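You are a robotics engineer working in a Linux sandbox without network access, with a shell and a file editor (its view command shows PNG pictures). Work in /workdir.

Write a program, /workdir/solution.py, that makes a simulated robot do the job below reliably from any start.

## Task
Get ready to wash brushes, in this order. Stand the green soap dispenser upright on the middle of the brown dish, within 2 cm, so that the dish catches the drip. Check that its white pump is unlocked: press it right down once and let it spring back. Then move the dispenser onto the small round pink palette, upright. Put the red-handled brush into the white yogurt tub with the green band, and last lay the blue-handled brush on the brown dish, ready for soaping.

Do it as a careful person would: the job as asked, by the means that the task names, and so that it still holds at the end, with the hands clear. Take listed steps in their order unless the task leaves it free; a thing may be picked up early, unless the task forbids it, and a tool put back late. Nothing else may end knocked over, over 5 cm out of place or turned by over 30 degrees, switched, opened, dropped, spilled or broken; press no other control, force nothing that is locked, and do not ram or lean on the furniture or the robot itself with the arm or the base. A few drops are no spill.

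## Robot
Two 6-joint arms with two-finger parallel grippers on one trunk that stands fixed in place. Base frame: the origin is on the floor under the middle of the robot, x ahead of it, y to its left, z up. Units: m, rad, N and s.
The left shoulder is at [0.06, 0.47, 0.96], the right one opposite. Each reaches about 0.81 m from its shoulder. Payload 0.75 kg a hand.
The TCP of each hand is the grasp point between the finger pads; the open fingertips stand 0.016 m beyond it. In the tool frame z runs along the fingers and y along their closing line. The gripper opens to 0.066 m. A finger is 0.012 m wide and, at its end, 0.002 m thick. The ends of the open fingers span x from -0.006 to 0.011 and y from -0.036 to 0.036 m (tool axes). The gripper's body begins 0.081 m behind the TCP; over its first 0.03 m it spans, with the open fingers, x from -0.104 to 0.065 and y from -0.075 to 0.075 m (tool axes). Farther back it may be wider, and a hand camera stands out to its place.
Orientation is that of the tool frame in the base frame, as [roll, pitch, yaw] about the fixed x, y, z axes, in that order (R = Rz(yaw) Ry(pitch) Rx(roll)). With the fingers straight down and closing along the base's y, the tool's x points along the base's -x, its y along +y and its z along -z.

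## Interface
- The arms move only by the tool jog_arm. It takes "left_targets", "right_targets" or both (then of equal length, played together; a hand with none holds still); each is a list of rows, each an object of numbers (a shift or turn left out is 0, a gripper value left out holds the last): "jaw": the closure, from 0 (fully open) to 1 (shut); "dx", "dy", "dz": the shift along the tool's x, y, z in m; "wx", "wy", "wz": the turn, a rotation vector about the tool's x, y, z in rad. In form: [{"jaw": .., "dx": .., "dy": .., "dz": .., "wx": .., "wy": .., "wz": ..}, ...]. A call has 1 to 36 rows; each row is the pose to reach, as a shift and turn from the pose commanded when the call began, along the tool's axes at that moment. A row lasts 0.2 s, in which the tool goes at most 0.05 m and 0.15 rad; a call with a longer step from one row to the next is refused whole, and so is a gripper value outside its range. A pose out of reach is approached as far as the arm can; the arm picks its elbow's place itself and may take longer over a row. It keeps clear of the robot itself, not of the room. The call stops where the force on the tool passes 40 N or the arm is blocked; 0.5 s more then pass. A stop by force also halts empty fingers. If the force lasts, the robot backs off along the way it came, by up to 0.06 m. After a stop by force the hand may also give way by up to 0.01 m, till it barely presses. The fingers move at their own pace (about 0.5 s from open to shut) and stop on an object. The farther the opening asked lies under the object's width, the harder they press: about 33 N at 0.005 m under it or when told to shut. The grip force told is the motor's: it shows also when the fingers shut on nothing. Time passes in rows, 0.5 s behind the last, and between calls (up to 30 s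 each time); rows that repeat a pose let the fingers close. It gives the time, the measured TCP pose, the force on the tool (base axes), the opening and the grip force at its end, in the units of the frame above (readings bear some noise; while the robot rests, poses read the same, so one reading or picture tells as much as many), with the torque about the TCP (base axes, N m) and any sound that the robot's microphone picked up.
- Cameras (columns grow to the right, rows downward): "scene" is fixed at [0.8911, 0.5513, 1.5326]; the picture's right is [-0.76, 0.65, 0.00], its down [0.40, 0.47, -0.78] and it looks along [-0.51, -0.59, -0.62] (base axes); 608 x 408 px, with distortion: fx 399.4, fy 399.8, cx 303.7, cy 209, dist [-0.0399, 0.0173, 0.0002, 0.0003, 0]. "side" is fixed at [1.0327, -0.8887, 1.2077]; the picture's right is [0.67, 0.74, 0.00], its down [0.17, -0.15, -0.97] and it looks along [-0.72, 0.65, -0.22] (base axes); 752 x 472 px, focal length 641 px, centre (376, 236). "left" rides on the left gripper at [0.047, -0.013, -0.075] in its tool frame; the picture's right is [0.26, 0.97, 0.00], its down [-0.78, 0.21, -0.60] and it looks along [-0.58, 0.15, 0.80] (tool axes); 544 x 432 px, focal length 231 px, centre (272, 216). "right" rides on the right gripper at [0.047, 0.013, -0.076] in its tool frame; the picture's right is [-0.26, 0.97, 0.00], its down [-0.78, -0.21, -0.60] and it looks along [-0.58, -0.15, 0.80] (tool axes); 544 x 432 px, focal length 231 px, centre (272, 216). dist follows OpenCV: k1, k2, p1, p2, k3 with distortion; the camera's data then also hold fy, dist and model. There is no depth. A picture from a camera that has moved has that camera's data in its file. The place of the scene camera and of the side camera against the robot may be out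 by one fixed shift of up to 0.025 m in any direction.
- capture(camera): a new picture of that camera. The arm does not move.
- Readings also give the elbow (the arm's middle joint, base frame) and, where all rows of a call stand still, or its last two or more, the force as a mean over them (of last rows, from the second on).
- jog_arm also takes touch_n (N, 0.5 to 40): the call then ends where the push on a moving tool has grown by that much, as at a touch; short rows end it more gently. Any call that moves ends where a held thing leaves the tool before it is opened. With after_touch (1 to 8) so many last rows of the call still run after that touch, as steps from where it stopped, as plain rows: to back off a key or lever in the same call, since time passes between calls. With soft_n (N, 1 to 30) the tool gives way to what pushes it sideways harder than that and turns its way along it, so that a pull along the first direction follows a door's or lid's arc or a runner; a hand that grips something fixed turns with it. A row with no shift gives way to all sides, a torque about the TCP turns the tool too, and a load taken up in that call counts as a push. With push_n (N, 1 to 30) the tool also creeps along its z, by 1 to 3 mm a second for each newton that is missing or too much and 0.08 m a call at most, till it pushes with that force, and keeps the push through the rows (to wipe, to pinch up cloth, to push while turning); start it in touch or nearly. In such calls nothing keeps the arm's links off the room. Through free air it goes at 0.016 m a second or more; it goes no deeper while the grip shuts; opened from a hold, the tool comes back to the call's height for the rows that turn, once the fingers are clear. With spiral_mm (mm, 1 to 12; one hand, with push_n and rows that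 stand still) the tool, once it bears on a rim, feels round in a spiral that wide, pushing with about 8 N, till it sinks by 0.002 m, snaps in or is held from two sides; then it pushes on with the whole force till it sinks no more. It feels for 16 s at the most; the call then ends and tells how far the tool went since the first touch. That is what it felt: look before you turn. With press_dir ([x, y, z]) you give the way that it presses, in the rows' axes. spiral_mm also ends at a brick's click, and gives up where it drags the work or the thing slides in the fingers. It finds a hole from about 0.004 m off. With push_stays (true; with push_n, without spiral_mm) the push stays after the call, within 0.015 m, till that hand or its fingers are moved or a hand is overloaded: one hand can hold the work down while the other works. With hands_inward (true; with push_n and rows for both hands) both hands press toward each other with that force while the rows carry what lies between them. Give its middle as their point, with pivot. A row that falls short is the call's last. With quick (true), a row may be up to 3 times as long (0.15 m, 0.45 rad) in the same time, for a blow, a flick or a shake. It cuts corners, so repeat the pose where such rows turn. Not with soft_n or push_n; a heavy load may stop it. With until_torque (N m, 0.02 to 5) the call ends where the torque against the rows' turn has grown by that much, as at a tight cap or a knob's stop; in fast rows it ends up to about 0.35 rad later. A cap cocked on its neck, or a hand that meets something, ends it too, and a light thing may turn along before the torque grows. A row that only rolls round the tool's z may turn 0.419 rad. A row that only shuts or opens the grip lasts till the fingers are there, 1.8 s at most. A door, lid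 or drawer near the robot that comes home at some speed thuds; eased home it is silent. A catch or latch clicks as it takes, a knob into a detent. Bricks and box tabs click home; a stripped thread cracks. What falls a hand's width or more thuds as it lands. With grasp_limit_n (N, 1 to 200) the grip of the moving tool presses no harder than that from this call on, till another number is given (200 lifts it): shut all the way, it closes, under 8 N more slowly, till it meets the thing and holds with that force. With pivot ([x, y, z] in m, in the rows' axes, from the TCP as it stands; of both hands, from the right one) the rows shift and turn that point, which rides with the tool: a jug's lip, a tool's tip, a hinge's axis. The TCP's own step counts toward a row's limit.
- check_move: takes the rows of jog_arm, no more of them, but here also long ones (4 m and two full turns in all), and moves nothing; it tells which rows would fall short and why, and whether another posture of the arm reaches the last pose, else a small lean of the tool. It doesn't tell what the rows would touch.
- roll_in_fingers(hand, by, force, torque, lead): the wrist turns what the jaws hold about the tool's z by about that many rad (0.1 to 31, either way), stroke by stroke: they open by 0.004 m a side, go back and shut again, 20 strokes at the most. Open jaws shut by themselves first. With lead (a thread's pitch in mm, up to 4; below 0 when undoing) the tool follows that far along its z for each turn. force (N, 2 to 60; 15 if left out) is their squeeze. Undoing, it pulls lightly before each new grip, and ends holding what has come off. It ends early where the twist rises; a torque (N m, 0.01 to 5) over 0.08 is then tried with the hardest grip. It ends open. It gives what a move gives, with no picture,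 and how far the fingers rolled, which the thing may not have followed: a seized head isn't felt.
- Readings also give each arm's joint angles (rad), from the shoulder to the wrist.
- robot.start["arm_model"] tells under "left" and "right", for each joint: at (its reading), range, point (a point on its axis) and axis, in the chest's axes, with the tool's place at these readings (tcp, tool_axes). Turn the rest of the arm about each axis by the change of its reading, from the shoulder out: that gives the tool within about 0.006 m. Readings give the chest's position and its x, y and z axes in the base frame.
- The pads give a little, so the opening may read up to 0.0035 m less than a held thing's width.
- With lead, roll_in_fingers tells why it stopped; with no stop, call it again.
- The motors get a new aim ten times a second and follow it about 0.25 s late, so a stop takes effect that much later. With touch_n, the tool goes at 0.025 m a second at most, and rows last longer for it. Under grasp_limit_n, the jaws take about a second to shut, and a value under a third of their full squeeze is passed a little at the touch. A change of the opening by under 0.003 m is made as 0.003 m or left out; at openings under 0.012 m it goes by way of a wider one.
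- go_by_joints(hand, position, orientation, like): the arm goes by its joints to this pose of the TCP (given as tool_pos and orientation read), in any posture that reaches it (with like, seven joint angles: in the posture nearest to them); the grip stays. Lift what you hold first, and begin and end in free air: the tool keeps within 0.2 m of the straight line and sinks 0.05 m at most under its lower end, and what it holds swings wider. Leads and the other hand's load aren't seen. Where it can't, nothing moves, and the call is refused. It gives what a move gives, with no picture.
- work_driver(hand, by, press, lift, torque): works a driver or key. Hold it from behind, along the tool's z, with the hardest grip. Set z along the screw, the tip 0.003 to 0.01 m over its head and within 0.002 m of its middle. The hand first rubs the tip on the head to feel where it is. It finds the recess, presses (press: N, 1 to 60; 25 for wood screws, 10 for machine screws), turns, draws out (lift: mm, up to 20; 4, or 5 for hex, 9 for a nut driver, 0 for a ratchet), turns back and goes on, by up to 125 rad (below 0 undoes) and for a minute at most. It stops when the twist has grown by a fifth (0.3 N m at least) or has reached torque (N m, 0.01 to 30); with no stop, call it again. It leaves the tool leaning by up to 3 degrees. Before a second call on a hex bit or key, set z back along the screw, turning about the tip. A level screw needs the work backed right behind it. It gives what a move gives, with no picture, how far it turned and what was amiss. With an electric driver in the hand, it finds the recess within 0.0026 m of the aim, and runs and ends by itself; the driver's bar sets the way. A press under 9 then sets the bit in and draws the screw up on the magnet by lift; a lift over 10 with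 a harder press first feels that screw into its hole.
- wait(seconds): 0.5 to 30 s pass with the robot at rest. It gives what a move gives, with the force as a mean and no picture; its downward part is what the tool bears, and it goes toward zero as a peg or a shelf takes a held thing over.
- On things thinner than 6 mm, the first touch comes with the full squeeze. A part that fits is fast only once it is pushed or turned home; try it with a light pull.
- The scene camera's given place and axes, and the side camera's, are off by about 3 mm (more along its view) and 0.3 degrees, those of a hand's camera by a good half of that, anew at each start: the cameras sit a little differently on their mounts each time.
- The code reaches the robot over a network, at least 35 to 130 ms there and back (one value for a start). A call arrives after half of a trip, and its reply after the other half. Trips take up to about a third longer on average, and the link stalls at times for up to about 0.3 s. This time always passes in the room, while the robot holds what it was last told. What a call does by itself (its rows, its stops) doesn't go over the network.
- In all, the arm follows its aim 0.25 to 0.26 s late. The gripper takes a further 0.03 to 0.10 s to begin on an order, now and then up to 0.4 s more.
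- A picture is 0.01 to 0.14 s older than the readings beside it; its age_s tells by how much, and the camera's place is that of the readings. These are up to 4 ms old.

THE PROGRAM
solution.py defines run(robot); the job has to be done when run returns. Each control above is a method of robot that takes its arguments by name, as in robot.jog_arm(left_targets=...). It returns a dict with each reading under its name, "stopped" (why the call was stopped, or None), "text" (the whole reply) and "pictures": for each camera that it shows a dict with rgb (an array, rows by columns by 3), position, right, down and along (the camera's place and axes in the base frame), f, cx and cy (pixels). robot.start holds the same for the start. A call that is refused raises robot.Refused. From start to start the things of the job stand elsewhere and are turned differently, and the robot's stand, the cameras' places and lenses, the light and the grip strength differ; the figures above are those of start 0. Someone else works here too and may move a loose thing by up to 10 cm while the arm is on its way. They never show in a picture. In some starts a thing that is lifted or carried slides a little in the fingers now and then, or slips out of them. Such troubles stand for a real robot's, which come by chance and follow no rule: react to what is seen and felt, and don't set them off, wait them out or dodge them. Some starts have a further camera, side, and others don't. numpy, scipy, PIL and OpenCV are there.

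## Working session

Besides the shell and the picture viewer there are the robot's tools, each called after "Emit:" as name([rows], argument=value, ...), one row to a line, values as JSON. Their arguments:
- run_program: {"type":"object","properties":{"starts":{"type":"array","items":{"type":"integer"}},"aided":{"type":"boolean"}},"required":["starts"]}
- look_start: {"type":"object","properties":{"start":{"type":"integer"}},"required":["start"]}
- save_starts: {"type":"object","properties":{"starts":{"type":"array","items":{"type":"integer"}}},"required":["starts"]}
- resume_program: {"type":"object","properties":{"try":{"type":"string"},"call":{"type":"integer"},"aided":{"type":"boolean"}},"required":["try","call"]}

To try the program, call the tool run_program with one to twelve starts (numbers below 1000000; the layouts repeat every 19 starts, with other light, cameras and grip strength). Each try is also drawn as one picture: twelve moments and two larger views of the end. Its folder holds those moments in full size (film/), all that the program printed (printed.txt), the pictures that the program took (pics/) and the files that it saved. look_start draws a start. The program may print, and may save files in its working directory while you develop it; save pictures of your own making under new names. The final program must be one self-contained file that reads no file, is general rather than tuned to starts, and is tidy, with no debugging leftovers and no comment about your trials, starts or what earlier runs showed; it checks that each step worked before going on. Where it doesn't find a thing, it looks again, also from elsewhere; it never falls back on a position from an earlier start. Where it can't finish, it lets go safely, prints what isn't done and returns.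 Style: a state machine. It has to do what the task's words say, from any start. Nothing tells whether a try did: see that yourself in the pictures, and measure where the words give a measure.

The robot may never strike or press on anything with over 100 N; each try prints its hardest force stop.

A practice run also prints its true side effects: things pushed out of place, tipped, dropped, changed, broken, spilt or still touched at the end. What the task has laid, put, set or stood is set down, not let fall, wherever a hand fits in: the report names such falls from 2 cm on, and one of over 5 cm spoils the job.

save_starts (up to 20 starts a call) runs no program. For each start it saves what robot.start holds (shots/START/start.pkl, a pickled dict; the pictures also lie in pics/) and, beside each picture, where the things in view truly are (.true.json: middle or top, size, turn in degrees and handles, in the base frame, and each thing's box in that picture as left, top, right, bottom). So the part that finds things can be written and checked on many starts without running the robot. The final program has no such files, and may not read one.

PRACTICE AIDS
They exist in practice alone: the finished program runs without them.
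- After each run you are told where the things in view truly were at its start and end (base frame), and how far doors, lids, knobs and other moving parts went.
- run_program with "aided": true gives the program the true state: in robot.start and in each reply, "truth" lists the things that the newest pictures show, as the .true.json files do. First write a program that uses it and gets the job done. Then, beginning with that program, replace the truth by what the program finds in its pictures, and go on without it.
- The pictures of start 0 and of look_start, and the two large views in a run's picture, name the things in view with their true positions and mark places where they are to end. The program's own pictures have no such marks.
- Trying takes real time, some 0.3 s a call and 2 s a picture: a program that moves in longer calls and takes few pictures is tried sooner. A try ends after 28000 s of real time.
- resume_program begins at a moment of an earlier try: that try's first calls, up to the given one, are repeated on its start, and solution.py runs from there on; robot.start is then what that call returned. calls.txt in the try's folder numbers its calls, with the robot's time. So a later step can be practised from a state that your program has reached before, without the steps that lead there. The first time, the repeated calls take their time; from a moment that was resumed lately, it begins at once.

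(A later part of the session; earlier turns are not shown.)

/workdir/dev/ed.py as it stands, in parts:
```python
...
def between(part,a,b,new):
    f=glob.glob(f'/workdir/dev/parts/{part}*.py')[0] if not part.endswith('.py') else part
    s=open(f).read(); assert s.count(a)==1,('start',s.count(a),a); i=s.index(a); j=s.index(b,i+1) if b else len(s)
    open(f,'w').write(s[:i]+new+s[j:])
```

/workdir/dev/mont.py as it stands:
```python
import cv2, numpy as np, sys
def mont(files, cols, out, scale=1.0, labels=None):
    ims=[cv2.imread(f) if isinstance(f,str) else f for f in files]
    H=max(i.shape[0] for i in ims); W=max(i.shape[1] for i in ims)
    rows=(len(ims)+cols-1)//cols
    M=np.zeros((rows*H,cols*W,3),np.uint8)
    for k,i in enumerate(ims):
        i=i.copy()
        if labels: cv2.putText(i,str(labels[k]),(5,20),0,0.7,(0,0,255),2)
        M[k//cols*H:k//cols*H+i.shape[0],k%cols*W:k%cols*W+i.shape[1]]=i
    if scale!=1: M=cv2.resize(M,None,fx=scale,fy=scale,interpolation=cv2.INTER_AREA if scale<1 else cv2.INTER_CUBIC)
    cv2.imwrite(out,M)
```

```bash
cd /workdir/dev; cat parts/p6*
```

```text
# ---------------------------------------------------------------- the steps

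class Step:
    """Bring a thing to a base."""

    def __init__(self, words, thing, base):
        self.words, self.thing, self.base = words, thing, base

    def offset(self, point=(0, 0, 0)):
        """How far a point of the thing is from the base's middle, and how high over the table."""
        point = apply(self.thing.frame, point)
        return norm(point[:2] - self.base.place[:2]), point[2] - TABLE_Z

    def over_base(self, height):
        return np.r_[self.base.place[:2], TABLE_Z + height]

    def level_goals(self, height):
        present = heading(self.thing.frame[:, 0])
        return [Goal(pose(rot_z(present + yaw), self.over_base(height)), 0) for yaw in around(24)]

    def find_result(self, views):
        """Find the thing after it has been let go."""
        self.thing.find(views, 0.25)


class Stand(Step):
    def goals(self):
        return self.level_goals(self.base.FLOOR)

    def holds(self):
        aside, height = self.offset()
        return aside < 0.012 and abs(height - self.base.FLOOR) < 0.008 and self.thing.frame[2, 2] > np.cos(4 * DEG)


class Press(Stand):
    """Press the pump once, while the dispenser stands on its base."""

    pressed = False


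class LayAcross(Step):
    def goals(self):
        return self.level_goals(self.base.RIM + Brush.RADIUS - 0.001)

    def holds(self):
        aside, height = self.offset()
        ends = [self.offset((end, 0, 0))[1] for end in (-Brush.HALF, Brush.HALF)]
        return aside < 0.025 and height < self.base.RIM + 0.02 and min(ends) > 0.015


class PutIn(Step):
    def leaning(self, tip, yaw, lean, spin=0.0):
        return pose(rot_z(yaw) @ rot_y(np.pi / 2 - lean) @ rot_x(spin), tip) @ pose(place=(-Brush.HALF, 0, 0))

    def goals(self):
        """Bristles down on the floor, leaning nearly as it will rest against the rim."""
        middle = self.over_base(self.base.FLOOR + 0.006)
        return [Goal(self.leaning(middle + 0.05 * lean * rot_z(yaw)[:, 0], yaw, lean, spin),
                     cost + 0.5 * abs(np.sin(spin)))
                for lean, cost in ((27 * DEG, 0), (15 * DEG, 1)) for yaw in around(16) for spin in around(8)]

    def holds(self):
        return any(aside < 0.055 and height < 0.065
                   for aside, height in (self.offset((end, 0, 0)) for end in (-Brush.HALF, Brush.HALF)))

    def find_result(self, views):
        tips = self.over_base(self.base.FLOOR) + rings((0, .012), (0, .026), (0, .04), count=12)
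        rim = self.over_base(self.base.RIM) + rings((0, .046), count=60)
        frames = [self.leaning(tip, heading(tip - rest), np.arctan2(norm((tip - rest)[:2]), rest[2] - tip[2]))
                  for tip in tips for rest in rim]
        fit_inside = functools.partial(self.thing.fit, slack=(0.005, 0.005, 0.005, 0.06, 0.06, 0.06))
        self.thing.adopt(self.thing.best_fit(np.array(frames), views, fit_inside))
        if not self.thing.seen and (elsewhere := self.thing.search(views, 0.3)).grade >= self.thing.SURE_GRADE:
            self.thing.adopt(elsewhere)


# ---------------------------------------------------------------- the state machine

State = enum.Enum('State', 'CALIBRATE SEARCH CHOOSE TAKE CARRY AIM SET_DOWN PRESS INSPECT CHECK RECOVER GIVE_UP END')


class Job:
    """Each state is a method of the same name that returns the next state."""

    # Poses from which the left hand looks over the table: x, y, z, and yaw, pitch, roll in degrees.
    SURVEY = [(.45, .30, 1.08, -30, 90, 80), (.47, .18, 1.07, -35, 80, 0), (.38, .25, 1.04, -40, 60, 0)]
    SEARCH = [(.36, .16, 1.08, -10, 90, 0), (.50, .23, 1.07, -20, 75, 0), (.40, .38, 1.06, -60, 75, 0),
              (.33, .18, 1.04, 10, 65, 0)]
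    MOST_TRIES = 16
    MOST_CHECKS = 3

    def __init__(self, robot):
        self.link = Link(robot)
        self.arms = {hand: Arm(self.link, hand) for hand in HANDS}
        self.calibration = Calibration({hand: arm.kinematics for hand, arm in self.arms.items()})
        self.things = []
        dispenser, tub, dish, palette = (kind(self.things) for kind in (Dispenser, Tub, Dish, Palette))
        self.brushes = red, blue = Brush(self.things, 'red'), Brush(self.things, 'blue')
        self.things += [dispenser, tub, dish, palette, red, blue]
        self.room = Room(self.things)
        self.planner = Planner(self.arms, self.room)
        self.lasting = [Stand('stand the dispenser on the palette', dispenser, palette),
                        PutIn('put the red brush into the tub', red, tub),
                        LayAcross('lay the blue brush on the dish', blue, dish)]
        self.to_do = [Stand('stand the dispenser on the dish', dispenser, dish),
                      Press('press the pump and let it spring back', dispenser, dish), *self.lasting]
        self.tries, self.checks = 0, 0
        self.plan, self.held = None, None
        self.reserve = 0.0                          # joint range asked of the holding arm; grows with each setback
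        self.direct = True                          # whether the plan ends on the step's base, not on the table

    @property
    def step(self):
        return self.to_do[0]

    def run(self):
        state = State.CALIBRATE
        while state is not State.END:
            try:
                state = getattr(self, state.name.lower())()
            except (Setback, self.link.robot.Refused) as trouble:
                print(f'Setback: {trouble}.')
                state = State.END if state is State.GIVE_UP else State.RECOVER
        for step in self.to_do:
            print(f'Not done: {step.words}.')

    # ---- seeing and moving

    def view(self, camera, picture=None):
        arm = self.arms.get(camera)
        view = View(camera, picture or self.link.call('capture', camera=camera)['pictures'][camera], arm)
        self.calibration.place(view, learn=not (self.held and arm is self.plan.arm))
        view.mask_arms([other.body() for other in self.arms.values() if other is not arm])
        return view

    def look(self, *cameras, ignored=None):
        """Take pictures and bring the places of the things up to date."""
        for view in self.calibration.views:
            view.archive()
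        views = [self.view(camera) for camera in ('scene', *cameras)]
        finders = {step.thing: step.find_result for step in self.lasting if step not in self.to_do}
        for thing in self.things:
            if thing is not ignored:
                finders.get(thing, thing.find)(views)
        return views

    def go(self, arm, q):
        path = self.planner.transit(arm, q)
        if path is None:
            raise Setback(f'the {arm.hand} arm has no free way')
        arm.follow(path, width=OPENING)

    def overlook(self, x, y, z, yaw, pitch, roll):
        """Bring both hands as far as they get toward mirrored poses over the table, the inner one first."""
        for arm in sorted(self.arms.values(), key=lambda arm: arm.tool[1, 3] * arm.side):
            tool = pose(pointing(arm.side * yaw * DEG, pitch * DEG, arm.side * roll * DEG), (x, arm.side * y, z))
            with contextlib.suppress(Setback):
                self.go(arm, arm.kinematics.joints(tool))

    def look_around(self):
        """Look from one place over the table after another."""
        for place in self.SEARCH + self.SURVEY:
            self.overlook(*place)
            yield self.look(*HANDS)

    def watch(self, elsewhere=False):
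        """Post the idle hand so that it sees the thing where the plan will bring it."""
        plan = self.plan
        target = apply(plan.arm.kinematics.tool(plan.carry[-1]) @ inverse(plan.grasp), self.step.thing.skin.mean(0))
        path = self.planner.lookout(plan, target, elsewhere)
        if path is None:
            raise Setback('the idle arm cannot make way')
        self.arms[OTHER[plan.arm.hand]].follow(path, width=OPENING)

    def draw_near(self, width, *cameras):
        """Go to the start of the planned approach and look. Tells whether the plan is still good."""
        plan, thing, base = self.plan, self.step.thing, self.step.base
        before = thing.frame, base.frame
        self.watch()
        self.go(plan.arm, plan.approach[0])
        self.look(*cameras)
        if not thing.seen:
            raise Setback(f'the {thing.name} is not in sight')
        blocked = self.planner.clearance(plan.arm, plan.approach, width, [thing]).min() < -0.003
        return not (thing.has_left(before[0]) or base.has_left(before[1]) or blocked)

    def has_moved(self, thing, camera):
        """Take a last look at a thing before the fingers shut or open."""
        expected = thing.frame
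        thing.find([self.view('scene'), self.view(camera)])
        if thing.has_left(expected):
            return True
        thing.frame = expected
        return False

    def withdraw(self, arm, width):
        """Open the hand and draw it straight back."""
        arm.load, self.held = 0.0, None
        arm.grip(width)
        back = -self.planner.STAND_OFF * arm.tool[:3, 2]
        for shift in (back, back / 2, 0.04 * UP):
            if arm.kinematics.line(arm.tool, shifted(arm.tool, shift)) is not None:
                return arm.line(shifted(arm.tool, shift), learn=False)

    def replan(self):
        """Plan on from where the held thing is: to its goal, or else to any free place on the table."""
        arm, thing = self.plan.arm, self.held
        holding = [(0, arm, inverse(thing.frame) @ arm.tool, arm.q[None])]
        if self.direct:
            goals = [Goal(frame, cost + min(2, 5 * norm(gap(frame, self.plan.goal)[3:])))
                     for frame, cost in self.step.goals()]
        else:
            goals = [Goal(self.plan.goal, 0)] if self.room.has_space(thing, self.plan.goal, 0.01) else []
        plan = self.planner.delivery(thing, holding, goals, self.reserve)
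        for goals in () if plan else itertools.islice(self.planner.free_spots(thing, thing.place), 30):
            if plan := self.planner.delivery(thing, holding, goals, self.reserve):
                self.direct = False
                break
        if not plan:
            raise Setback(f'no place was found for the {thing.name}')
        self.plan = plan

    def hand_is_empty(self):
        return self.plan.arm.width < 0.004

    def finish_step(self):
        print(f'Done: {self.to_do.pop(0).words}.')
        self.tries, self.planner.failed = 0, []

    # ---- states

    def calibrate(self):
        """Look over the table from several places, and from more until all things are found."""
        views = [self.view(camera, self.link.robot.start['pictures'].get(camera)) for camera in ('scene', *HANDS)]
        for places in (self.SURVEY, *([place] for place in self.SEARCH)):
            for place in places:
                self.overlook(*place)
                views += [self.view(hand) for hand in HANDS]
            views[0] = self.view('scene')
            for thing in self.things:
                thing.find(views)
            if all(thing.seen for thing in self.things):
                self.room.map_clutter(views)
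                for brush in self.brushes:
                    brush.map_decoys(views)
                return State.CHOOSE
        print('Not found:', ', '.join(thing.name for thing in self.things if not thing.seen))
        return State.GIVE_UP

    def search(self):
        """Look from one place after another until the things of the present step are found."""
        step = self.step
        for views in self.look_around():
            self.room.carve(views)
            if not step.thing.seen:
                step.find_result(views)
            for thing in (step.base, step.thing):
                if not thing.seen:
                    thing.find(views, np.inf)
            if step.thing.seen and step.base.seen:
                return State.CHOOSE
        print('Not found:', ', '.join(thing.name for thing in (step.thing, step.base) if not thing.seen))
        return State.GIVE_UP

    def choose(self):
        """Tick off the present step if it holds, or plan the next move for it."""
        self.plan = None
        if not self.to_do:
            return State.CHECK
        step = self.step
        if step.thing.seen and step.base.seen and step.holds() and not isinstance(step, Press):
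            self.finish_step()
            return State.CHOOSE
        self.tries += 1
        if self.tries > self.MOST_TRIES:
            return State.GIVE_UP
        if isinstance(step, Press) and step.pressed:
            return State.INSPECT
        if isinstance(step, Press) and step.holds():
            self.plan = self.planner.press(step.thing)
            return State.PRESS
        self.plan, self.direct = self.planner.transfer(step.thing, step.goals())
        return State.TAKE

    def take(self):
        arm, thing = self.plan.arm, self.step.thing
        if not self.draw_near(thing.opening, arm.hand):
            return State.CHOOSE
        tool = off_table(thing.frame @ self.plan.grasp, thing.opening)
        arm.settle(shifted(tool, -0.018 * tool[:3, 2]), width=thing.opening)
        arm.line(tool, 0.008, learn=False)
        arm.ease_off()
        if self.has_moved(thing, arm.hand):
            raise Setback(f'the {thing.name} has moved')
        arm.grip(thing.width, squeeze=True)
        if not thing.fills(arm):
            raise Setback(f'the fingers missed the {thing.name}')
        self.held, self.reserve, arm.load = thing, 0.0, thing.weight
        self.plan = self.plan._replace(grasp=inverse(thing.frame) @ arm.tool)
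        self.replan()
        return State.CARRY

    def carry(self):
        self.plan.arm.follow(self.plan.carry, 0.02)
        return State.AIM

    def aim(self):
        """See how the thing sits in the hand and where its goal is now. What has slid down to rest is taken anew."""
        arm, thing, base = self.plan.arm, self.step.thing, self.step.base
        if self.hand_is_empty():
            raise Setback(f'the {thing.name} has slipped out')
        thing.frame = arm.tool @ inverse(self.plan.grasp)
        for looks_left in reversed(range(3)):
            thing.find_in_hand(self.look(*HANDS, ignored=thing), arm.tool)
            if thing.seen and (base.seen or not self.direct):
                break
            if looks_left:
                self.watch(elsewhere=True)
        if thing.seen and not thing.fills(arm) and not thing.has_left(thing.at_rest(thing.frame), 0.005):
            self.withdraw(arm, thing.opening)
            return State.CHOOSE
        self.direct &= base.seen
        self.replan()
        above = arm.kinematics.tool(self.plan.carry[-1])
        if apart(arm.tool, above, 0.05) < 0.03 and arm.kinematics.line(arm.tool, above) is not None:
            return State.SET_DOWN
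        self.tries += 1
        return State.CARRY if self.tries <= self.MOST_TRIES else State.GIVE_UP

    def set_down(self):
        arm, thing, step = self.plan.arm, self.held, self.step
        tool = off_table(self.plan.goal @ self.plan.grasp, thing.opening)
        arm.settle(arm.kinematics.tool(self.plan.carry[-1]), 0.003)
        arm.settle(shifted(tool, 0.01 * UP))
        arm.line(tool, 0.005, learn=False)
        arm.load = 0.0
        arm.line(shifted(tool, -0.001 * UP), 0.005, learn=False)
        thing.frame = self.plan.goal
        if self.direct and self.has_moved(step.base, OTHER[arm.hand]):
            arm.load = thing.weight
            raise Setback(f'the {step.base.name} has moved')
        self.withdraw(arm, thing.opening)
        step.find_result(self.look(*HANDS, ignored=thing))
        return State.CHOOSE if thing.seen and (step.base.seen or not self.direct) else State.SEARCH

    def press(self):
        """Lean on the pump harder and harder until it goes no deeper, then let it up."""
        arm, step = self.plan.arm, self.step
        dispenser = step.thing
        if not (self.draw_near(0, *HANDS) and step.holds()):
            return State.CHOOSE
        tool = dispenser.frame @ self.plan.grasp
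        arm.settle(shifted(tool, 0.012 * UP), width=0)
        arm.line(tool, 0.005, learn=False)
        depths = [0.0] * 4
        with contextlib.suppress(ForceStop):
            for force in range(4, 35, 2):
                arm.bear_down(shifted(tool, -(depths[-1] + 0.001) * UP), force)
                depths.append(max(depths[-1], tool[2, 3] - arm.tool[2, 3]))
                bottomed = depths[-1] > 0.7 * dispenser.STROKE and depths[-1] - depths[-5] < 0.001
                if bottomed or depths[-1] > 1.8 * dispenser.STROKE or norm(arm.reading('ft_force')) > 37:
                    break
        step.pressed = 0.7 < depths[-1] / dispenser.STROKE < 1.8
        arm.load /= 2
        arm.line(arm.tool, learn=False)
        arm.load = 0.0
        arm.line(shifted(tool, 0.015 * UP), 0.005, learn=False)
        if not step.pressed:
            raise Setback('the pump was not pressed right down')
        self.withdraw(arm, OPENING)
        return State.INSPECT

    def inspect(self):
        """See that the pump has sprung back."""
        dispenser, self.plan = self.step.thing, None
        for views in itertools.chain([self.look(*HANDS)], self.look_around()):
            if dispenser.seen and dispenser.pump_is_up(views):
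                self.finish_step()
                return State.CHOOSE
        if not dispenser.seen:
            return State.SEARCH
        print('The pump has not sprung back.')
        return State.GIVE_UP

    def check(self):
        """With the hands clear, see that everything still holds."""
        unseen = list(self.lasting)
        for _ in self.look_around():
            unseen = [step for step in unseen if not step.thing.seen]
            if not unseen:
                break
        self.to_do = [step for step in self.lasting if step in unseen or not step.holds()]
        self.checks += 1
        if not self.to_do:
            return State.END
        return State.SEARCH if self.checks < self.MOST_CHECKS else State.GIVE_UP

    def recover(self):
        """Go on with a thing that is still held; otherwise free the hand and look again."""
        self.tries += 1
        if self.held and not self.hand_is_empty():
            self.reserve = min(self.reserve + Planner.SCANT, Planner.FAIR)
            return State.AIM if self.tries <= self.MOST_TRIES else State.GIVE_UP
        plan, self.plan = self.plan, None
        if plan:
            thing = self.step.thing
            if self.held:
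                thing.frame, thing.seen = thing.at_rest(plan.arm.tool @ inverse(plan.grasp)), False
            else:
                self.planner.failed.append(plan)
            self.withdraw(plan.arm, thing.opening)
        if self.tries > self.MOST_TRIES or any(thing.frame is None for thing in self.things):
            return State.GIVE_UP
        return State.SEARCH if self.to_do else State.CHECK

    def give_up(self):
        """Lower what is held until it rests, let go and clear the table."""
        if self.held:
            arm, thing = self.plan.arm, self.held
            skin = apply(arm.tool @ inverse(self.plan.grasp), thing.skin)
            way = 0.0
            while way <= skin[:, 2].min() - TABLE_Z and self.room.gaps(skin - way * UP, [thing]).min() >= 0:
                way += 0.002
            with contextlib.suppress(Setback):
                arm.line(shifted(arm.tool, -way * UP), 0.008, learn=False)
            self.withdraw(arm, thing.opening)
        for arm in self.arms.values():
            self.go(arm, arm.rest)
        return State.END


def run(robot):
    Job(robot).run()
```

```bash
cd /workdir; ls runs | tail -40; ls runs/022_start48* ; cat dev/dbg.py; cat dev/h2.py; cat dev/lib.py
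```

```text
014_start28
014_start37
015_start20
015_start21
015_start22
015_start24
015_start25
015_start26
015_start29
015_start30
016_start11
016_start15
016_start16
016_start2
016_start8
016_start9
017_start40
017_start41
017_start42
017_start43
017_start44
017_start45
017_start46
017_start47
018_start44
019_start44
020_start44
021_start44
022_start48
022_start49
022_start50
022_start51
022_start52
022_start53
022_start54
022_start55
022_start56
022_start57
023_start35
023_start54
calls.txt
film
film.png
pics
printed.txt
solution.py


import pickle, time, builtins
LOG=[]; TRUE={}; JOB=[]
NAMES={'soap dispenser':'soap dispenser','yogurt tub':'yogurt tub','brown dish':'glazed dish','pink palette':'round palette','red brush':'wash brush','blue brush':'glaze brush'}
NOTE=open('notes.txt','w'); STREAM=open('log.pkl','wb')
np.set_printoptions(precision=4,suppress=True,linewidth=200)
def note(*a): builtins.print(len(LOG)-1,*a,file=NOTE,flush=True)
def print(*a):
    note('PRINT',*a)
    if not a[0].startswith('Done'): builtins.print(len(LOG)-1,*a)
def mm(v): return '('+' '.join('%.1f'%(x*1e3) for x in np.atleast_1d(v))+')'
_call=Link.call
def _logged(self,control,**k):
    r=_call(self,control,**k); LOG.append(0); pickle.dump((control,k,r),STREAM); STREAM.flush()
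    for t in [t for t in r.get('truth',[]) if t['name'] in NAMES.values() or 'pump' in t['name']] if control=='capture' else []:
        o=TRUE.get(t['name']); TRUE[t['name']]=t
        if o and (norm(np.subtract(o['centre'],t['centre']))>.0025 and 'pump' not in t['name'] or abs((o.get('now') or 0)-(t.get('now') or 0))>.0002): note('    TRUE',t['name'],t['centre'],t.get('yaw'),t.get('tilt'),t.get('foot_top_z'),t.get('now'))
    for l in r['text'].split('\n'):
        if r.get('stopped') and 'stop' in l.lower() or 'sound' in l.lower() or 'hear' in l.lower(): note('   TEXT',l[:200])
    return r
Link.call=_logged
def _wrap(cls,name,before=None,after=None):
    f=getattr(cls,name)
    def g(self,*a,**k):
        if before: before(self,*a,**k)
        r=f(self,*a,**k)
        if after: after(self,r,*a,**k)
        return r
    setattr(cls,name,g)
for _s in State:
    if _s.name!='END': _wrap(Job,_s.name.lower(),before=lambda self,n=_s.name: (note('STATE',n,'t=%.0f cpu=%.0f wall=%.0f'%(self.link.readings['t'],time.process_time(),time.time()-T0)),SNAP.append((len(LOG)-1,n,[t.frame for t in self.things]))))
SNAP=[]
def _found(self,r,fit):
    g=fit.grade
    t=TRUE.get(NAMES[self.name]); s=''
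    SNAP.append((len(LOG)-1,self.name,self.frame))
    if self.frame is not None:
        c=apply(self.frame,(0,0,{'s':.0685,'y':.064,'p':.006}.get(self.name[0],.013*('dish' in self.name))))
        s='%s yaw %.0f tilt %.1f'%(mm(c),heading(self.frame[:,0])/DEG,np.arccos(min(1,self.frame[2,2]))/DEG)
        if t: s+=' err %s tyaw %s ttilt %s'%(mm(c-t['centre']),t['yaw'],t['tilt'])
    note('  find',self.name,'%.2f'%g,'' if self.seen else 'UNSEEN',s)
_wrap(Thing,'adopt',after=_found); _wrap(Load,'find_in_hand',before=lambda s,*a:setattr(s,'_b',s.frame),after=lambda s,g,*a:note('  in hand moved',mm(gap(s._b,s.frame))))
_wrap(Arm,'follow',after=lambda s,r,path,*a,**k: note('    move',s.hand[0],mm(s.tool[:3,3]),'miss',mm(gap(s.kinematics.tool(path[-1]),s.tool)),'F',s.reading('ft_force'),'load',s.load,'w',s.width))
_wrap(Arm,'bear_down',after=lambda s,r,tool,f: note('    move',s.hand[0],mm(s.tool[:3,3]),'miss',mm(gap(tool,s.tool)),'F',s.reading('ft_force'),'load',s.load,'w',s.width))
_wrap(Arm,'grip',after=lambda s,r,*a,**k: note('    grip',s.hand[0],s.width,s.reading('grasp_force'),mm(s.tool[:3,3]),np.round(s.q,2)))
_wrap(Job,'choose',after=lambda s,r: s.plan and r.name in('TAKE','PRESS') and note('  plan',s.plan.arm.hand,'grasp',mm(s.plan.grasp[:3,3]),np.round(s.plan.grasp[:3,2],2),'goal',mm(s.plan.goal[:3,3]),np.round(s.plan.approach[-1],2),np.round(s.plan.retreat[0],2)))
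CPU=[time.process_time()]
def _dog(*a,**k):
    if time.process_time()-CPU[0]>400 or len(LOG)>900: raise RuntimeError('watchdog')
_wrap(Room,'gaps',before=_dog); _wrap(Kinematics,'loads',before=None) if 0 else None; _wrap(Link,'call',before=_dog,after=lambda *a,**k:CPU.__setitem__(0,time.process_time()))
import threading, faulthandler, os
def _kill():
    faulthandler.dump_traceback(NOTE); NOTE.flush(); os._exit(3)
_T=threading.Timer(9000,_kill); _T.daemon=True; _T.start()
_run=run; T0=time.time()
def run(robot):
    LOG.append(0); pickle.dump(('start',{},robot.start),STREAM); TRUE.update({t['name']:t for t in robot.start.get('truth',[])})
    try: _run(robot)
    finally: note('END wall=%.0f,%dMB'%(time.time()-T0,__import__('resource').getrusage(0).ru_maxrss//1024)); pickle.dump(SNAP,open('snap.pkl','wb'))
exec(open('lib.py').read())
H=pickle.load(open('held.pkl','rb')); R=[]
for run in sorted({r for r,c in H})[int(sys.argv[1])::2]:
  for run,l,J,V in dataset(run,calls=[c for r,c in H if r==run]):
    k,T,hand,tool=H[run,l['call']]; t=J.things[k]
    if T[2,3]<.9: continue
    fit_held=functools.partial(t.fit,slack=(0.01,0.002,0.01,0.02,0.15,0.02),about=tool)
    hold,slides=inverse(tool)@T,np.linspace(-.04,.04,11)
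    F=np.array([tool@pose(rot_y(s),(x,0,z))@hold for s in np.linspace(-1.2,1.2,31) for x in slides for z in slides])
    tip=lambda f:norm(apply(f,(.1,0,0))-apply(T,(.1,0,0)))
    def ff(g,v):
        f=fit_held(g,v); return f if tip(f.frame)>.02 else Fit(f.frame,0)
    F=F[[tip(f)>.03 for f in F]]; s=''
    for W in (V,[v for v in V if v.camera!=OTHER[hand]]):
        a=fit_held(T,W); b=t.best_fit(F,W,ff); s+=' | %.2f %3.0f  %.2f %s'%(a.grade,tip(a.frame)*1e3,b.grade,'BAD' if b.grade>a.grade+.05 and a.grade<.88 else '   ')
    print(f"{run[1:3]}s{run[9:]}:{l['call']}",s,' '.join('%.1f'%t.sightings(T,[v]) for v in V),flush=True)
import glob, pickle, json, time, sys, types
for _f in sorted(glob.glob('/workdir/dev/parts/p*.py')): exec(compile(open(_f).read(),_f,'exec'))
np.set_printoptions(precision=4,suppress=True,linewidth=170)
from mont import mont
NAMES=['soap dispenser','yogurt tub','glazed dish','round palette','wash brush','glaze brush']
def read_tool(r,h): return pose(Rotation.from_euler('xyz',r[h+'_orientation']).as_matrix(),r[h+'_tool_pos'])
def kins(s): return {h:Kinematics(s['arm_model'][h],s['chest position']) for h in HANDS}
def truth(i,cam=None):
    T={}
    for f in glob.glob(f'/workdir/shots/{i}/pics/000_{cam or "*"}.true.json'):
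        for t in json.load(open(f))['things']: T[t['name']]=t
    return T
def shot(i): return pickle.load(open(f'/workdir/shots/{i}/start.pkl','rb'))
class Refused(Exception): pass
def job_of(start): return Job(types.SimpleNamespace(start=start,Refused=Refused))
def load(run):
    f=glob.glob(f'/workdir/runs/{run}/log.pkl')[0]; f=open(f,'rb'); L=[]
    with contextlib.suppress(EOFError):
        while True: L.append(pickle.load(f))
    return L[0] if isinstance(L[0],list) else L
def replay(run,upto=10**9):
    L=load(run); s=L[0][2]; J=job_of(s)
    V={(0,c):J.view(c,s['pictures'][c]) for c in ['scene','left','right']}
    for i,(n,k,r) in enumerate(L[:upto+1]):
        J.link.readings.update(r)
        if n=='capture' and k['camera']!='side': V[i]=J.view(k['camera'],r['pictures'][k['camera']])
    return V,J,L
def overlay(parts,T,v,size=380,pad=8):
    e=outline(parts,T,v)
    if e is None: return np.zeros((size,size,3),np.uint8)
    px=e[1]; c=(px.min(0)+px.max(0))/2; r=(px.max(0)-px.min(0)).max()/2+pad; k=size/(2*r)
    A=np.array([[k,0,size/2-k*c[0]],[0,k,size/2-k*c[1]]])
    im=cv2.warpAffine(v.rgb[...,::-1].clip(0,255).astype(np.uint8),A,(size,size),flags=cv2.INTER_CUBIC)
    o,s,h=find_edges(parts,v,*e[1:],3)
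    for p,n,oo,ss,hh in zip(px,e[2],o,s,h):
        cv2.circle(im,(A@np.r_[p,1]).round().astype(int),1,(255,0,255) if not hh else (255,255,0) if ss>.15 else (0,0,255),-1)
    return im
def true_frame(n,t):
    c=np.array(t['centre'],float); yaw=(t['yaw'] or 0)*DEG
    if 'brush' in n: return pose(rot_z(yaw)@rot_y(np.arcsin(min(1,max(0,(t['foot_top_z'][1]-t['foot_top_z'][0]-.012)/.188))) if t['tilt']>3 else 0),c)
    if n==NAMES[0]: return pose(rot_z(yaw+np.pi),c-.0685*UP)
    return pose(place=c-{'y':.064,'g':.013,'r':.006}[n[0]]*UP)
def mkview(r):
    arm=None if r['camera']=='scene' else types.SimpleNamespace(q=r['q'],read_tool=lambda:r['tool'],width=r['width'])
    v=View(r['camera'],r['picture'],arm); v.frame=r['frame']; return v
def dataset(pat='*',states=None,calls=None):
    for f in sorted(glob.glob(f'/workdir/dev/data/{pat}.pkl')):
        D=pickle.load(open(f,'rb')); J=job_of(D['start']); run=f.split('/')[-1][:-4]
        for t,n in zip(J.things,NAMES): t.frame=true_frame(n,D['looks'][3]['truth'][n])
        V=[mkview(r) for l in D['looks'][:4] for r in l['views']]
        for t in J.things[4:]: t.map_decoys(V)
        for l in D['looks']:
            if states and l['state'][:2] not in states or calls and l['call'] not in calls: continue
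            if l['state']=='PRESS' and len(l['views'])<3: continue
            for h,a in J.arms.items(): a.kinematics.errors[:]=l['errors'][h]
            for t,n in zip(J.things,NAMES): t.frame=true_frame(n,l['truth'][n]) if n in l['truth'] else None
            V=[mkview(r) for r in l['views']]
            for v,r in zip(V,l['views']):
                if hasattr(v,'mask_arms'): v.mask_arms([J.arms[h].kinematics.body(*r['qs'][h]) for h in HANDS if h!=v.camera])
            yield run,l,J,V
```

```bash
cd /workdir/dev; cat sm.py; cat mkset.py; cat h3.py; cat x2.py; cat e3.py; cat ed.py; nproc
```

```text
import sys,glob,re
for d in sorted(sum([glob.glob(f'/workdir/runs/{a}*') for a in sys.argv[1:]],[]),key=lambda d:(d.split('_')[0],int(d.split('start')[-1]))):
    try: L=open(d+'/notes.txt').read().split('\n')
    except OSError: continue
    st=''.join({'CALIBRATE':'','SEARCH':'?','CHOOSE':'','TAKE':'t','CARRY':'c','AIM':'a','SET_DOWN':'s','PRESS':'p','INSPECT':'i','CHECK':'k','RECOVER':'R','GIVE_UP':'G'}[l.split()[2]] if ' STATE ' in l else '|' if 'PRINT Done' in l else l.split()[2][0].upper() if ' plan ' in l else '' for l in L)
    g={};bad=[]
    for l in L:
        m=re.match(r'(\d+) +find (\w+) \w+ (\S+) (UNSEEN)?',l)
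        if m:
            e=re.search(r'err \((.*?)\)',l); e=max(abs(float(x)) for x in e[1].split()) if e else 0
            if m[4]: bad.append(f'{m[1]}:{m[2]}~{m[3]}')
            else: g.setdefault(m[2],[]).append(float(m[3]))
            if e>7 and not m[4]: bad.append(f'{m[1]}:{m[2]}ERR{e:.0f}@{m[3]}')
    print(d.split('/')[-1],st,L[-2].split()[-1],' '.join(f'{k[:2]}{min(v):.2f}' for k,v in g.items()))
    if bad: print('   ',' '.join(bad)[:330])
    for l in [l for l in L if 'PRINT' in l and 'Done' not in l or 'TEXT' in l and 'stop' not in l][:8]: print('   ',l[:170])
"""Builds data/<run>.pkl: calibrated looks with truth."""
exec(open('lib.py').read())
import os
os.makedirs('data',exist_ok=True)
for d in sorted(sum([glob.glob(f'/workdir/runs/{a}*') for a in sys.argv[1:]],[])):
    run=d.split('/')[-1]
    if not os.path.exists(d+'/log.pkl') or os.path.exists(f'data/{run}.pkl'): continue
    L=load(run); s=L[0][2]
    if 'truth' not in s: continue
    S=pickle.load(open(d+'/snap.pkl','rb')); states=[(i,n) for i,n,_ in S if n.isupper()]
    J=job_of(s); T={t['name']:t for t in s['truth']}
    def rec(c,p):
        v=J.view(c,p); a=J.arms.get(c)
        return dict(camera=c,picture=p,q=a and a.q,tool=a and a.read_tool(),width=a and a.width,view=v,qs={h:(x.q,x.width) for h,x in J.arms.items()})
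    looks=[dict(call=0,state='START',views=[rec(c,s['pictures'][c]) for c in ['scene','left','right']],truth=dict(T))]
    prev=None
    def freeze(l):
        for v in l['views']:
            if 'view' in v: v['frame']=v.pop('view').frame.copy()
        l['errors']={h:a.kinematics.errors.copy() for h,a in J.arms.items()}
    for i,(n,k,r) in enumerate(L):
        J.link.readings.update(r)
        if n=='capture':
            st=[x for j,x in states if j<i][-1]
            if prev!='capture':
                if st!='CALIBRATE':
                    for l in looks:
                        if 'errors' not in l: freeze(l)
                looks.append(dict(call=i,state=st,views=[]))
            hold=[a for a in J.arms.values() if st in('CARRY','AIM') and a.width<.04]
            J.held=bool(hold); J.plan=hold and types.SimpleNamespace(arm=hold[0])
            T.update({t['name']:t for t in r['truth']})
            looks[-1]['views'].append(rec(k['camera'],r['pictures'][k['camera']])); looks[-1]['truth']=dict(T)
        prev=n
    for l in looks:
        if 'errors' not in l: freeze(l)
    pickle.dump(dict(start={k:v for k,v in s.items() if k!='pictures'},looks=looks),open(f'data/{run}.pkl','wb'))
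    print(run,len(looks),' '.join(f"{l['call']}{l['state'][:2]}" for l in looks[:0]),flush=True)
exec(open('lib.py').read())
H=pickle.load(open('held.pkl','rb')); ims=[]
for a in sys.argv[1:]:
  r,c=a.split(':')
  for run,l,J,V in dataset('0'+r.replace('s','_start'),calls=[int(c)]):
    k,T,hand,tool=H[run,l['call']]; t=J.things[k]
    for v in V:
        if v.camera==OTHER[hand]: continue
        print(a,v.camera,[round(float(t.likeness(T[None],[v],[p])[0]),2) for p in t.probes],'share %.2f'%t.fit_outline(t.parts,T,[v],(1e-4,)*6)[1],'along %.0f'%(np.arccos(abs(T[:3,0]@(T[:3,3]-v.frame[:3,3]))/norm(T[:3,3]-v.frame[:3,3]))/DEG))
        ims.append(overlay(t.parts,T,v,400,15))
        if v.camera==hand:
            v.rgb[...,1]+=v.colours['robot']*.4; ims.append(overlay(t.parts,T,v,400,15))
mont(ims,3,'/workdir/view/a.png')
import sys; sys.argv=['x','0','[]']
exec(open('t_plan.py').read())
def lookout(self,plan,target,e=False):
    p=_lo(self,plan,target,e); arm=self.arms[OTHER[plan.arm.hand]]
    if p is None or np.allclose(p[-1],arm.rest):
        postures=np.vstack([plan.approach,plan.carry,plan.retreat]); sweep=np.vstack([plan.arm.kinematics.body(q,0)[-30:] for q in postures[::2]]); working=plan.arm.kinematics.body(plan.carry[-1],0); facing=heading(target-arm.kinematics.shoulder); C=collections.Counter()
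        for distance,turn,pitch in itertools.product((.32,.4,.5),(0,25,-25,50,-50),(40,28,55)):
            yaw=facing+turn*DEG; sight=pointing(yaw,pitch*DEG)[:,2]; tool=pose(pointing(yaw,(pitch+18)*DEG),target-distance*sight)@pose(place=-CAMERA); q=arm.kinematics.joints(tool)
            ray=np.c_[target-np.linspace(.08,distance,12)[:,None]*sight,np.full(12,.02)]; m=arm.kinematics.margins(q)
            C['j%d'%m.argmin() if m.min()<=self.FAIR else 'clear' if self.clearance(arm,[q],OPENING)[0]<=.04 else 'sweep' if self.between(arm.kinematics.body(q,OPENING),sweep)<=.07 else 'ray' if self.between(ray,working)<=0 else 'room' if self.room.clearance(ray)<=0 else 'transit']+=1
        builtins.print(i,J.step.words[:22],target.round(2),dict(C))
    return p
Planner.lookout=lookout
for i in range(19): setup(i,0).run()
"""True grades against best false grades."""
exec(open('lib.py').read())
ks=eval(sys.argv[1]); R={k:[] for k in ks}
for run,l,J,V in dataset(sys.argv[2] if len(sys.argv)>2 else '*'):
  for k in ks:
    t=J.things[k]
    if t.frame is None or l['state']=='CALIBRATE' or l['truth'][NAMES[k]]['tilt']>3 or abs(t.at_rest(t.frame)[2,3]-t.place[2])>.005: continue
    T=t.frame; fit=t.fit_resting(T,V); vis=sum(t.visible(apply(T,t.probes[0][0])[None],v)[1].mean() for v in V)
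    F=t.candidates(V); d=norm(F[:,:2,3]-T[:2,3])
    def ff(g,v):
        f=t.fit_resting(g,v); return f if norm(f.frame[:2,3]-T[:2,3])>.03 else Fit(f.frame,0)
    fa=t.best_fit(F[d>(.11 if k>3 else .06)],V,ff); se=t.best_fit(F,V,t.fit_resting)
    R[k].append((f"{run[1:3]}s{run[9:]}:{l['call']}",fit.grade,apart(fit.frame,T,.05*(k in(0,4,5))),vis,fa.grade,se.grade,1 if se.frame is None else apart(se.frame,T,.05*(k in(0,4,5))),fit.frame[2,2]<.99999))
for k in ks:
    A=np.array([r[1:] for r in R[k]]); P=lambda a,p:np.round(np.percentile(a,p),2)
    print(NAMES[k],len(A),'true',P(A[A[:,2]>.5,0],[0,2,10,50]),'err',P(A[:,1]*1e3,[50,90,99,100]),'false',P(A[:,3],[50,90,98,100]),'search',P(A[A[:,2]>.5,4],[0,2,10,50]),'lean',A[:,6].sum())
    print('  low',[(r[0],round(float(r[1]),2),round(float(r[3]),1)) for r in sorted(R[k],key=lambda r:r[1])[:5]])
    print('  false',[(r[0],round(float(r[4]),2)) for r in sorted(R[k],key=lambda r:-r[4])[:4]])
    print('  wrong',[(r[0],round(float(r[5]),2),round(r[6]*1e3)) for r in R[k] if r[6]>.008 and r[5]>.6][:8],flush=True)
import glob
def sub(part,old,new,count=1):
    f=glob.glob(f'/workdir/dev/parts/{part}*.py')[0] if not part.endswith('.py') else part
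    s=open(f).read(); assert s.count(old)>=1,('missing',old[:70]); assert count==0 or s.count(old)==count,('many',s.count(old),old[:70])
    open(f,'w').write(s.replace(old,new))
def between(part,a,b,new):
    f=glob.glob(f'/workdir/dev/parts/{part}*.py')[0] if not part.endswith('.py') else part
    s=open(f).read(); assert s.count(a)==1,('start',s.count(a),a); i=s.index(a); j=s.index(b,i+1) if b else len(s)
    open(f,'w').write(s[:i]+new+s[j:])
2
```

```bash
cd /workdir/dev; export OMP_NUM_THREADS=1 OPENBLAS_NUM_THREADS=1; (time (python h2.py 0 > o1 & python h2.py 1 > o2; wait)) 2>&1 | grep real; sort o1 o2 > h2_base.txt; cat h2_base.txt
```

```text
real	0m19.103s
10s1:111  | 1.12   0  0.65     | 1.10   5  0.63     1.0 1.0 0.2
10s1:90  | 0.74   1  0.47     | 0.74   1  0.47     1.0 0.2 0.0
10s5:91  | 0.93   0  0.66     | 0.77  13  0.62     0.7 0.2 1.0
10s7:89  | 0.86   0  0.47     | 0.68   1  0.59     1.0 0.5 0.9
10s9:90  | 0.84   0  0.56     | 0.76   1  0.76     1.0 0.3 0.9
11s10:114  | 0.87   0  0.48     | 0.87   0  0.48     0.9 0.5 0.0
11s11:91  | 0.53   6  0.58 BAD | 0.53   6  0.58 BAD 1.0 0.5 0.0
11s11:95  | 0.54   6  0.58     | 0.54   6  0.58     1.0 0.5 0.0
11s11:99  | 0.60   4  0.59     | 0.60   4  0.59     1.0 0.5 0.0
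11s12:116  | 0.89   0  0.59     | 0.96   2  0.95     1.0 0.2 1.0
11s13:96  | 1.01   0  0.91     | 1.01   0  0.91     1.0 0.2 0.0
11s14:109  | 0.93   0  0.55     | 0.94   1  0.79     0.4 0.4 1.0
11s8:95  | 0.87   0  0.69     | 0.76   5  0.78     1.0 0.2 0.8
14s23:127  | 0.96   0  0.74     | 0.96   1  0.99     1.0 0.5 0.9
14s27:152  | 0.74   0  0.56     | 0.59   1  0.60     1.0 0.2 0.9
14s28:120  | 1.03   0  0.42     | 1.00   2  0.63     1.0 0.3 0.9
14s37:121  | 0.93   0  0.47     | 1.06   1  0.97     1.0 0.5 1.0
15s20:101  | 0.76   3  0.43     | 0.76   3  0.43     1.0 0.3 0.0
15s21:103  | 0.83   0  0.54     | 0.79   2  0.56     1.0 0.5 0.9
15s22:126  | 0.98   0  0.58     | 1.06   0  0.67     1.0 0.2 0.9
15s24:104  | 0.79   1  0.54     | 0.71   2  0.53     1.0 0.3 0.9
15s25:103  | 0.68   2  0.66     | 0.68   2  0.66     1.0 0.4 0.0
15s26:111  | 1.01   0  0.75     | 0.97   3  0.75     1.0 0.5 0.9
15s29:127  | 0.89   0  0.66     | 0.89   0  0.66     1.0 0.4 0.0
15s30:106  | 0.91   1  0.67     | 0.91   1  0.67     1.0 0.4 0.0
15s30:110  | 0.74   0  0.60     | 0.74   0  0.60     1.0 0.3 0.0
16s8:213  | 0.81   0  0.56     | 0.86   5  0.78     0.9 0.2 1.0
18s44:105  | 0.82   0  0.64     | 0.82   0  0.64     1.0 0.4 0.0
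23s35:103  | 1.02   2  0.62     | 1.02   2  0.62     1.0 0.2 0.0
23s54:103  | 0.30   4  0.77 BAD | 0.30   4  0.77 BAD 1.0 0.2 0.0
23s54:154  | 0.94   0  0.55     | 0.75   2  0.59     0.8 0.5 0.9
```

```bash
cd /workdir/dev; export OMP_NUM_THREADS=1 OPENBLAS_NUM_THREADS=1
python - <<'E'
from ed import *
between('p1','# Sections of a finger from its root','@functools.lru_cache(None)','''# Sections of a finger from its root to its tip: z, least and greatest x, least and greatest y beyond the pad.
FINGER = np.array([(-.081, -.030, .026, .011, .04), (-.055, -.031, .024, .011, .03),
                   (-.030, -.024, .018, .007, .02), (.016, -.006, .007, 0, .002)])


def finger_points(side, width, levels):
    sections = np.transpose([np.interp(levels, FINGER[:, 0], column) for column in FINGER.T])
    return np.array([(x, side * (width / 2 + y), z) for z, *limits in sections for x in limits[:2] for y in limits[2:]])


''')
E
(python h2.py 0 > o1 & python h2.py 1 > o2; wait); sort o1 o2 > h2_A.txt; cat h2_A.txt; python h3.py 23s54:103 11s11:91
```

```text
10s1:111  | 1.10   0  0.72     | 1.05   1  0.74     1.0 1.0 1.0
10s1:90  | 0.71   2  0.58     | 0.71   2  0.58     1.0 1.0 0.0
10s5:91  | 0.93   2  0.62     | 0.90   2  0.85     0.7 1.0 1.0
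10s7:89  | 0.85   1  0.63     | 0.67   1  0.57     1.0 0.6 0.9
10s9:90  | 0.86   1  0.66     | 0.82   1  0.69     1.0 1.0 0.9
11s10:114  | 0.86   0  0.63     | 0.86   0  0.63     0.9 0.6 0.0
11s11:91  | 0.52   6  0.58 BAD | 0.52   6  0.58 BAD 1.0 0.6 0.0
11s11:95  | 0.53   6  0.57     | 0.53   6  0.57     1.0 0.6 0.0
11s11:99  | 0.59   4  0.58     | 0.59   4  0.58     1.0 0.6 0.0
11s12:116  | 0.85   0  0.63     | 0.93   0  0.79     1.0 1.0 1.0
11s13:96  | 0.87   0  0.60     | 0.87   0  0.60     1.0 1.0 0.0
11s14:109  | 0.90   0  0.55     | 0.89   2  0.73     0.4 0.6 1.0
11s8:95  | 0.87   1  0.74     | 0.83   1  0.74     1.0 1.0 0.8
14s23:127  | 0.95   0  0.75     | 0.94   1  1.06     1.0 0.6 0.9
14s27:152  | 0.74   1  0.49     | 0.66   2  0.63     1.0 1.0 0.9
14s28:120  | 1.01   0  0.44     | 0.98   0  0.75     1.0 1.0 1.0
14s37:121  | 0.93   0  0.47     | 1.05   1  1.00     1.0 0.5 1.0
15s20:101  | 0.74   3  0.46     | 0.74   3  0.46     1.0 1.0 0.0
15s21:103  | 0.82   0  0.54     | 0.77   0  0.56     1.0 0.6 0.9
15s22:126  | 0.94   1  0.58     | 0.96   1  0.68     1.0 1.0 0.9
15s24:104  | 0.82   3  0.72     | 0.78   3  0.65     1.0 1.0 0.9
15s25:103  | 0.76   1  0.65     | 0.76   1  0.65     1.0 0.6 0.0
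15s26:111  | 1.01   1  0.74     | 0.99   2  0.73     1.0 0.6 0.9
15s29:127  | 0.88   0  0.50     | 0.88   0  0.50     1.0 0.6 0.0
15s30:106  | 0.90   1  0.67     | 0.90   1  0.67     1.0 0.8 0.0
15s30:110  | 0.79   2  0.54     | 0.79   2  0.54     1.0 0.8 0.0
16s8:213  | 0.89   1  0.63     | 0.91   1  0.70     0.9 1.0 1.0
18s44:105  | 0.78   0  0.57     | 0.78   0  0.57     1.0 0.6 0.0
23s35:103  | 0.93   1  0.64     | 0.93   1  0.64     1.0 1.0 0.0
23s54:103  | 0.46   4  0.62 BAD | 0.46   4  0.62 BAD 1.0 1.0 0.0
23s54:154  | 0.91   0  0.61     | 0.76   2  0.56     0.8 0.5 0.9
23s54:103 scene [0.41, 0.0, -0.07, -0.32, -0.15] share 0.53 along 8
23s54:103 left [0.8, 0.0, 0.0, -0.08, 0.0] share 0.46 along 30
11s11:91 scene [0.35, 0.02, 0.0, 0.0, -0.01] share 0.39 along 29
11s11:91 left [0.55, 0.0, 0.0, 0.0, 0.0] share 0.00 along 83
```

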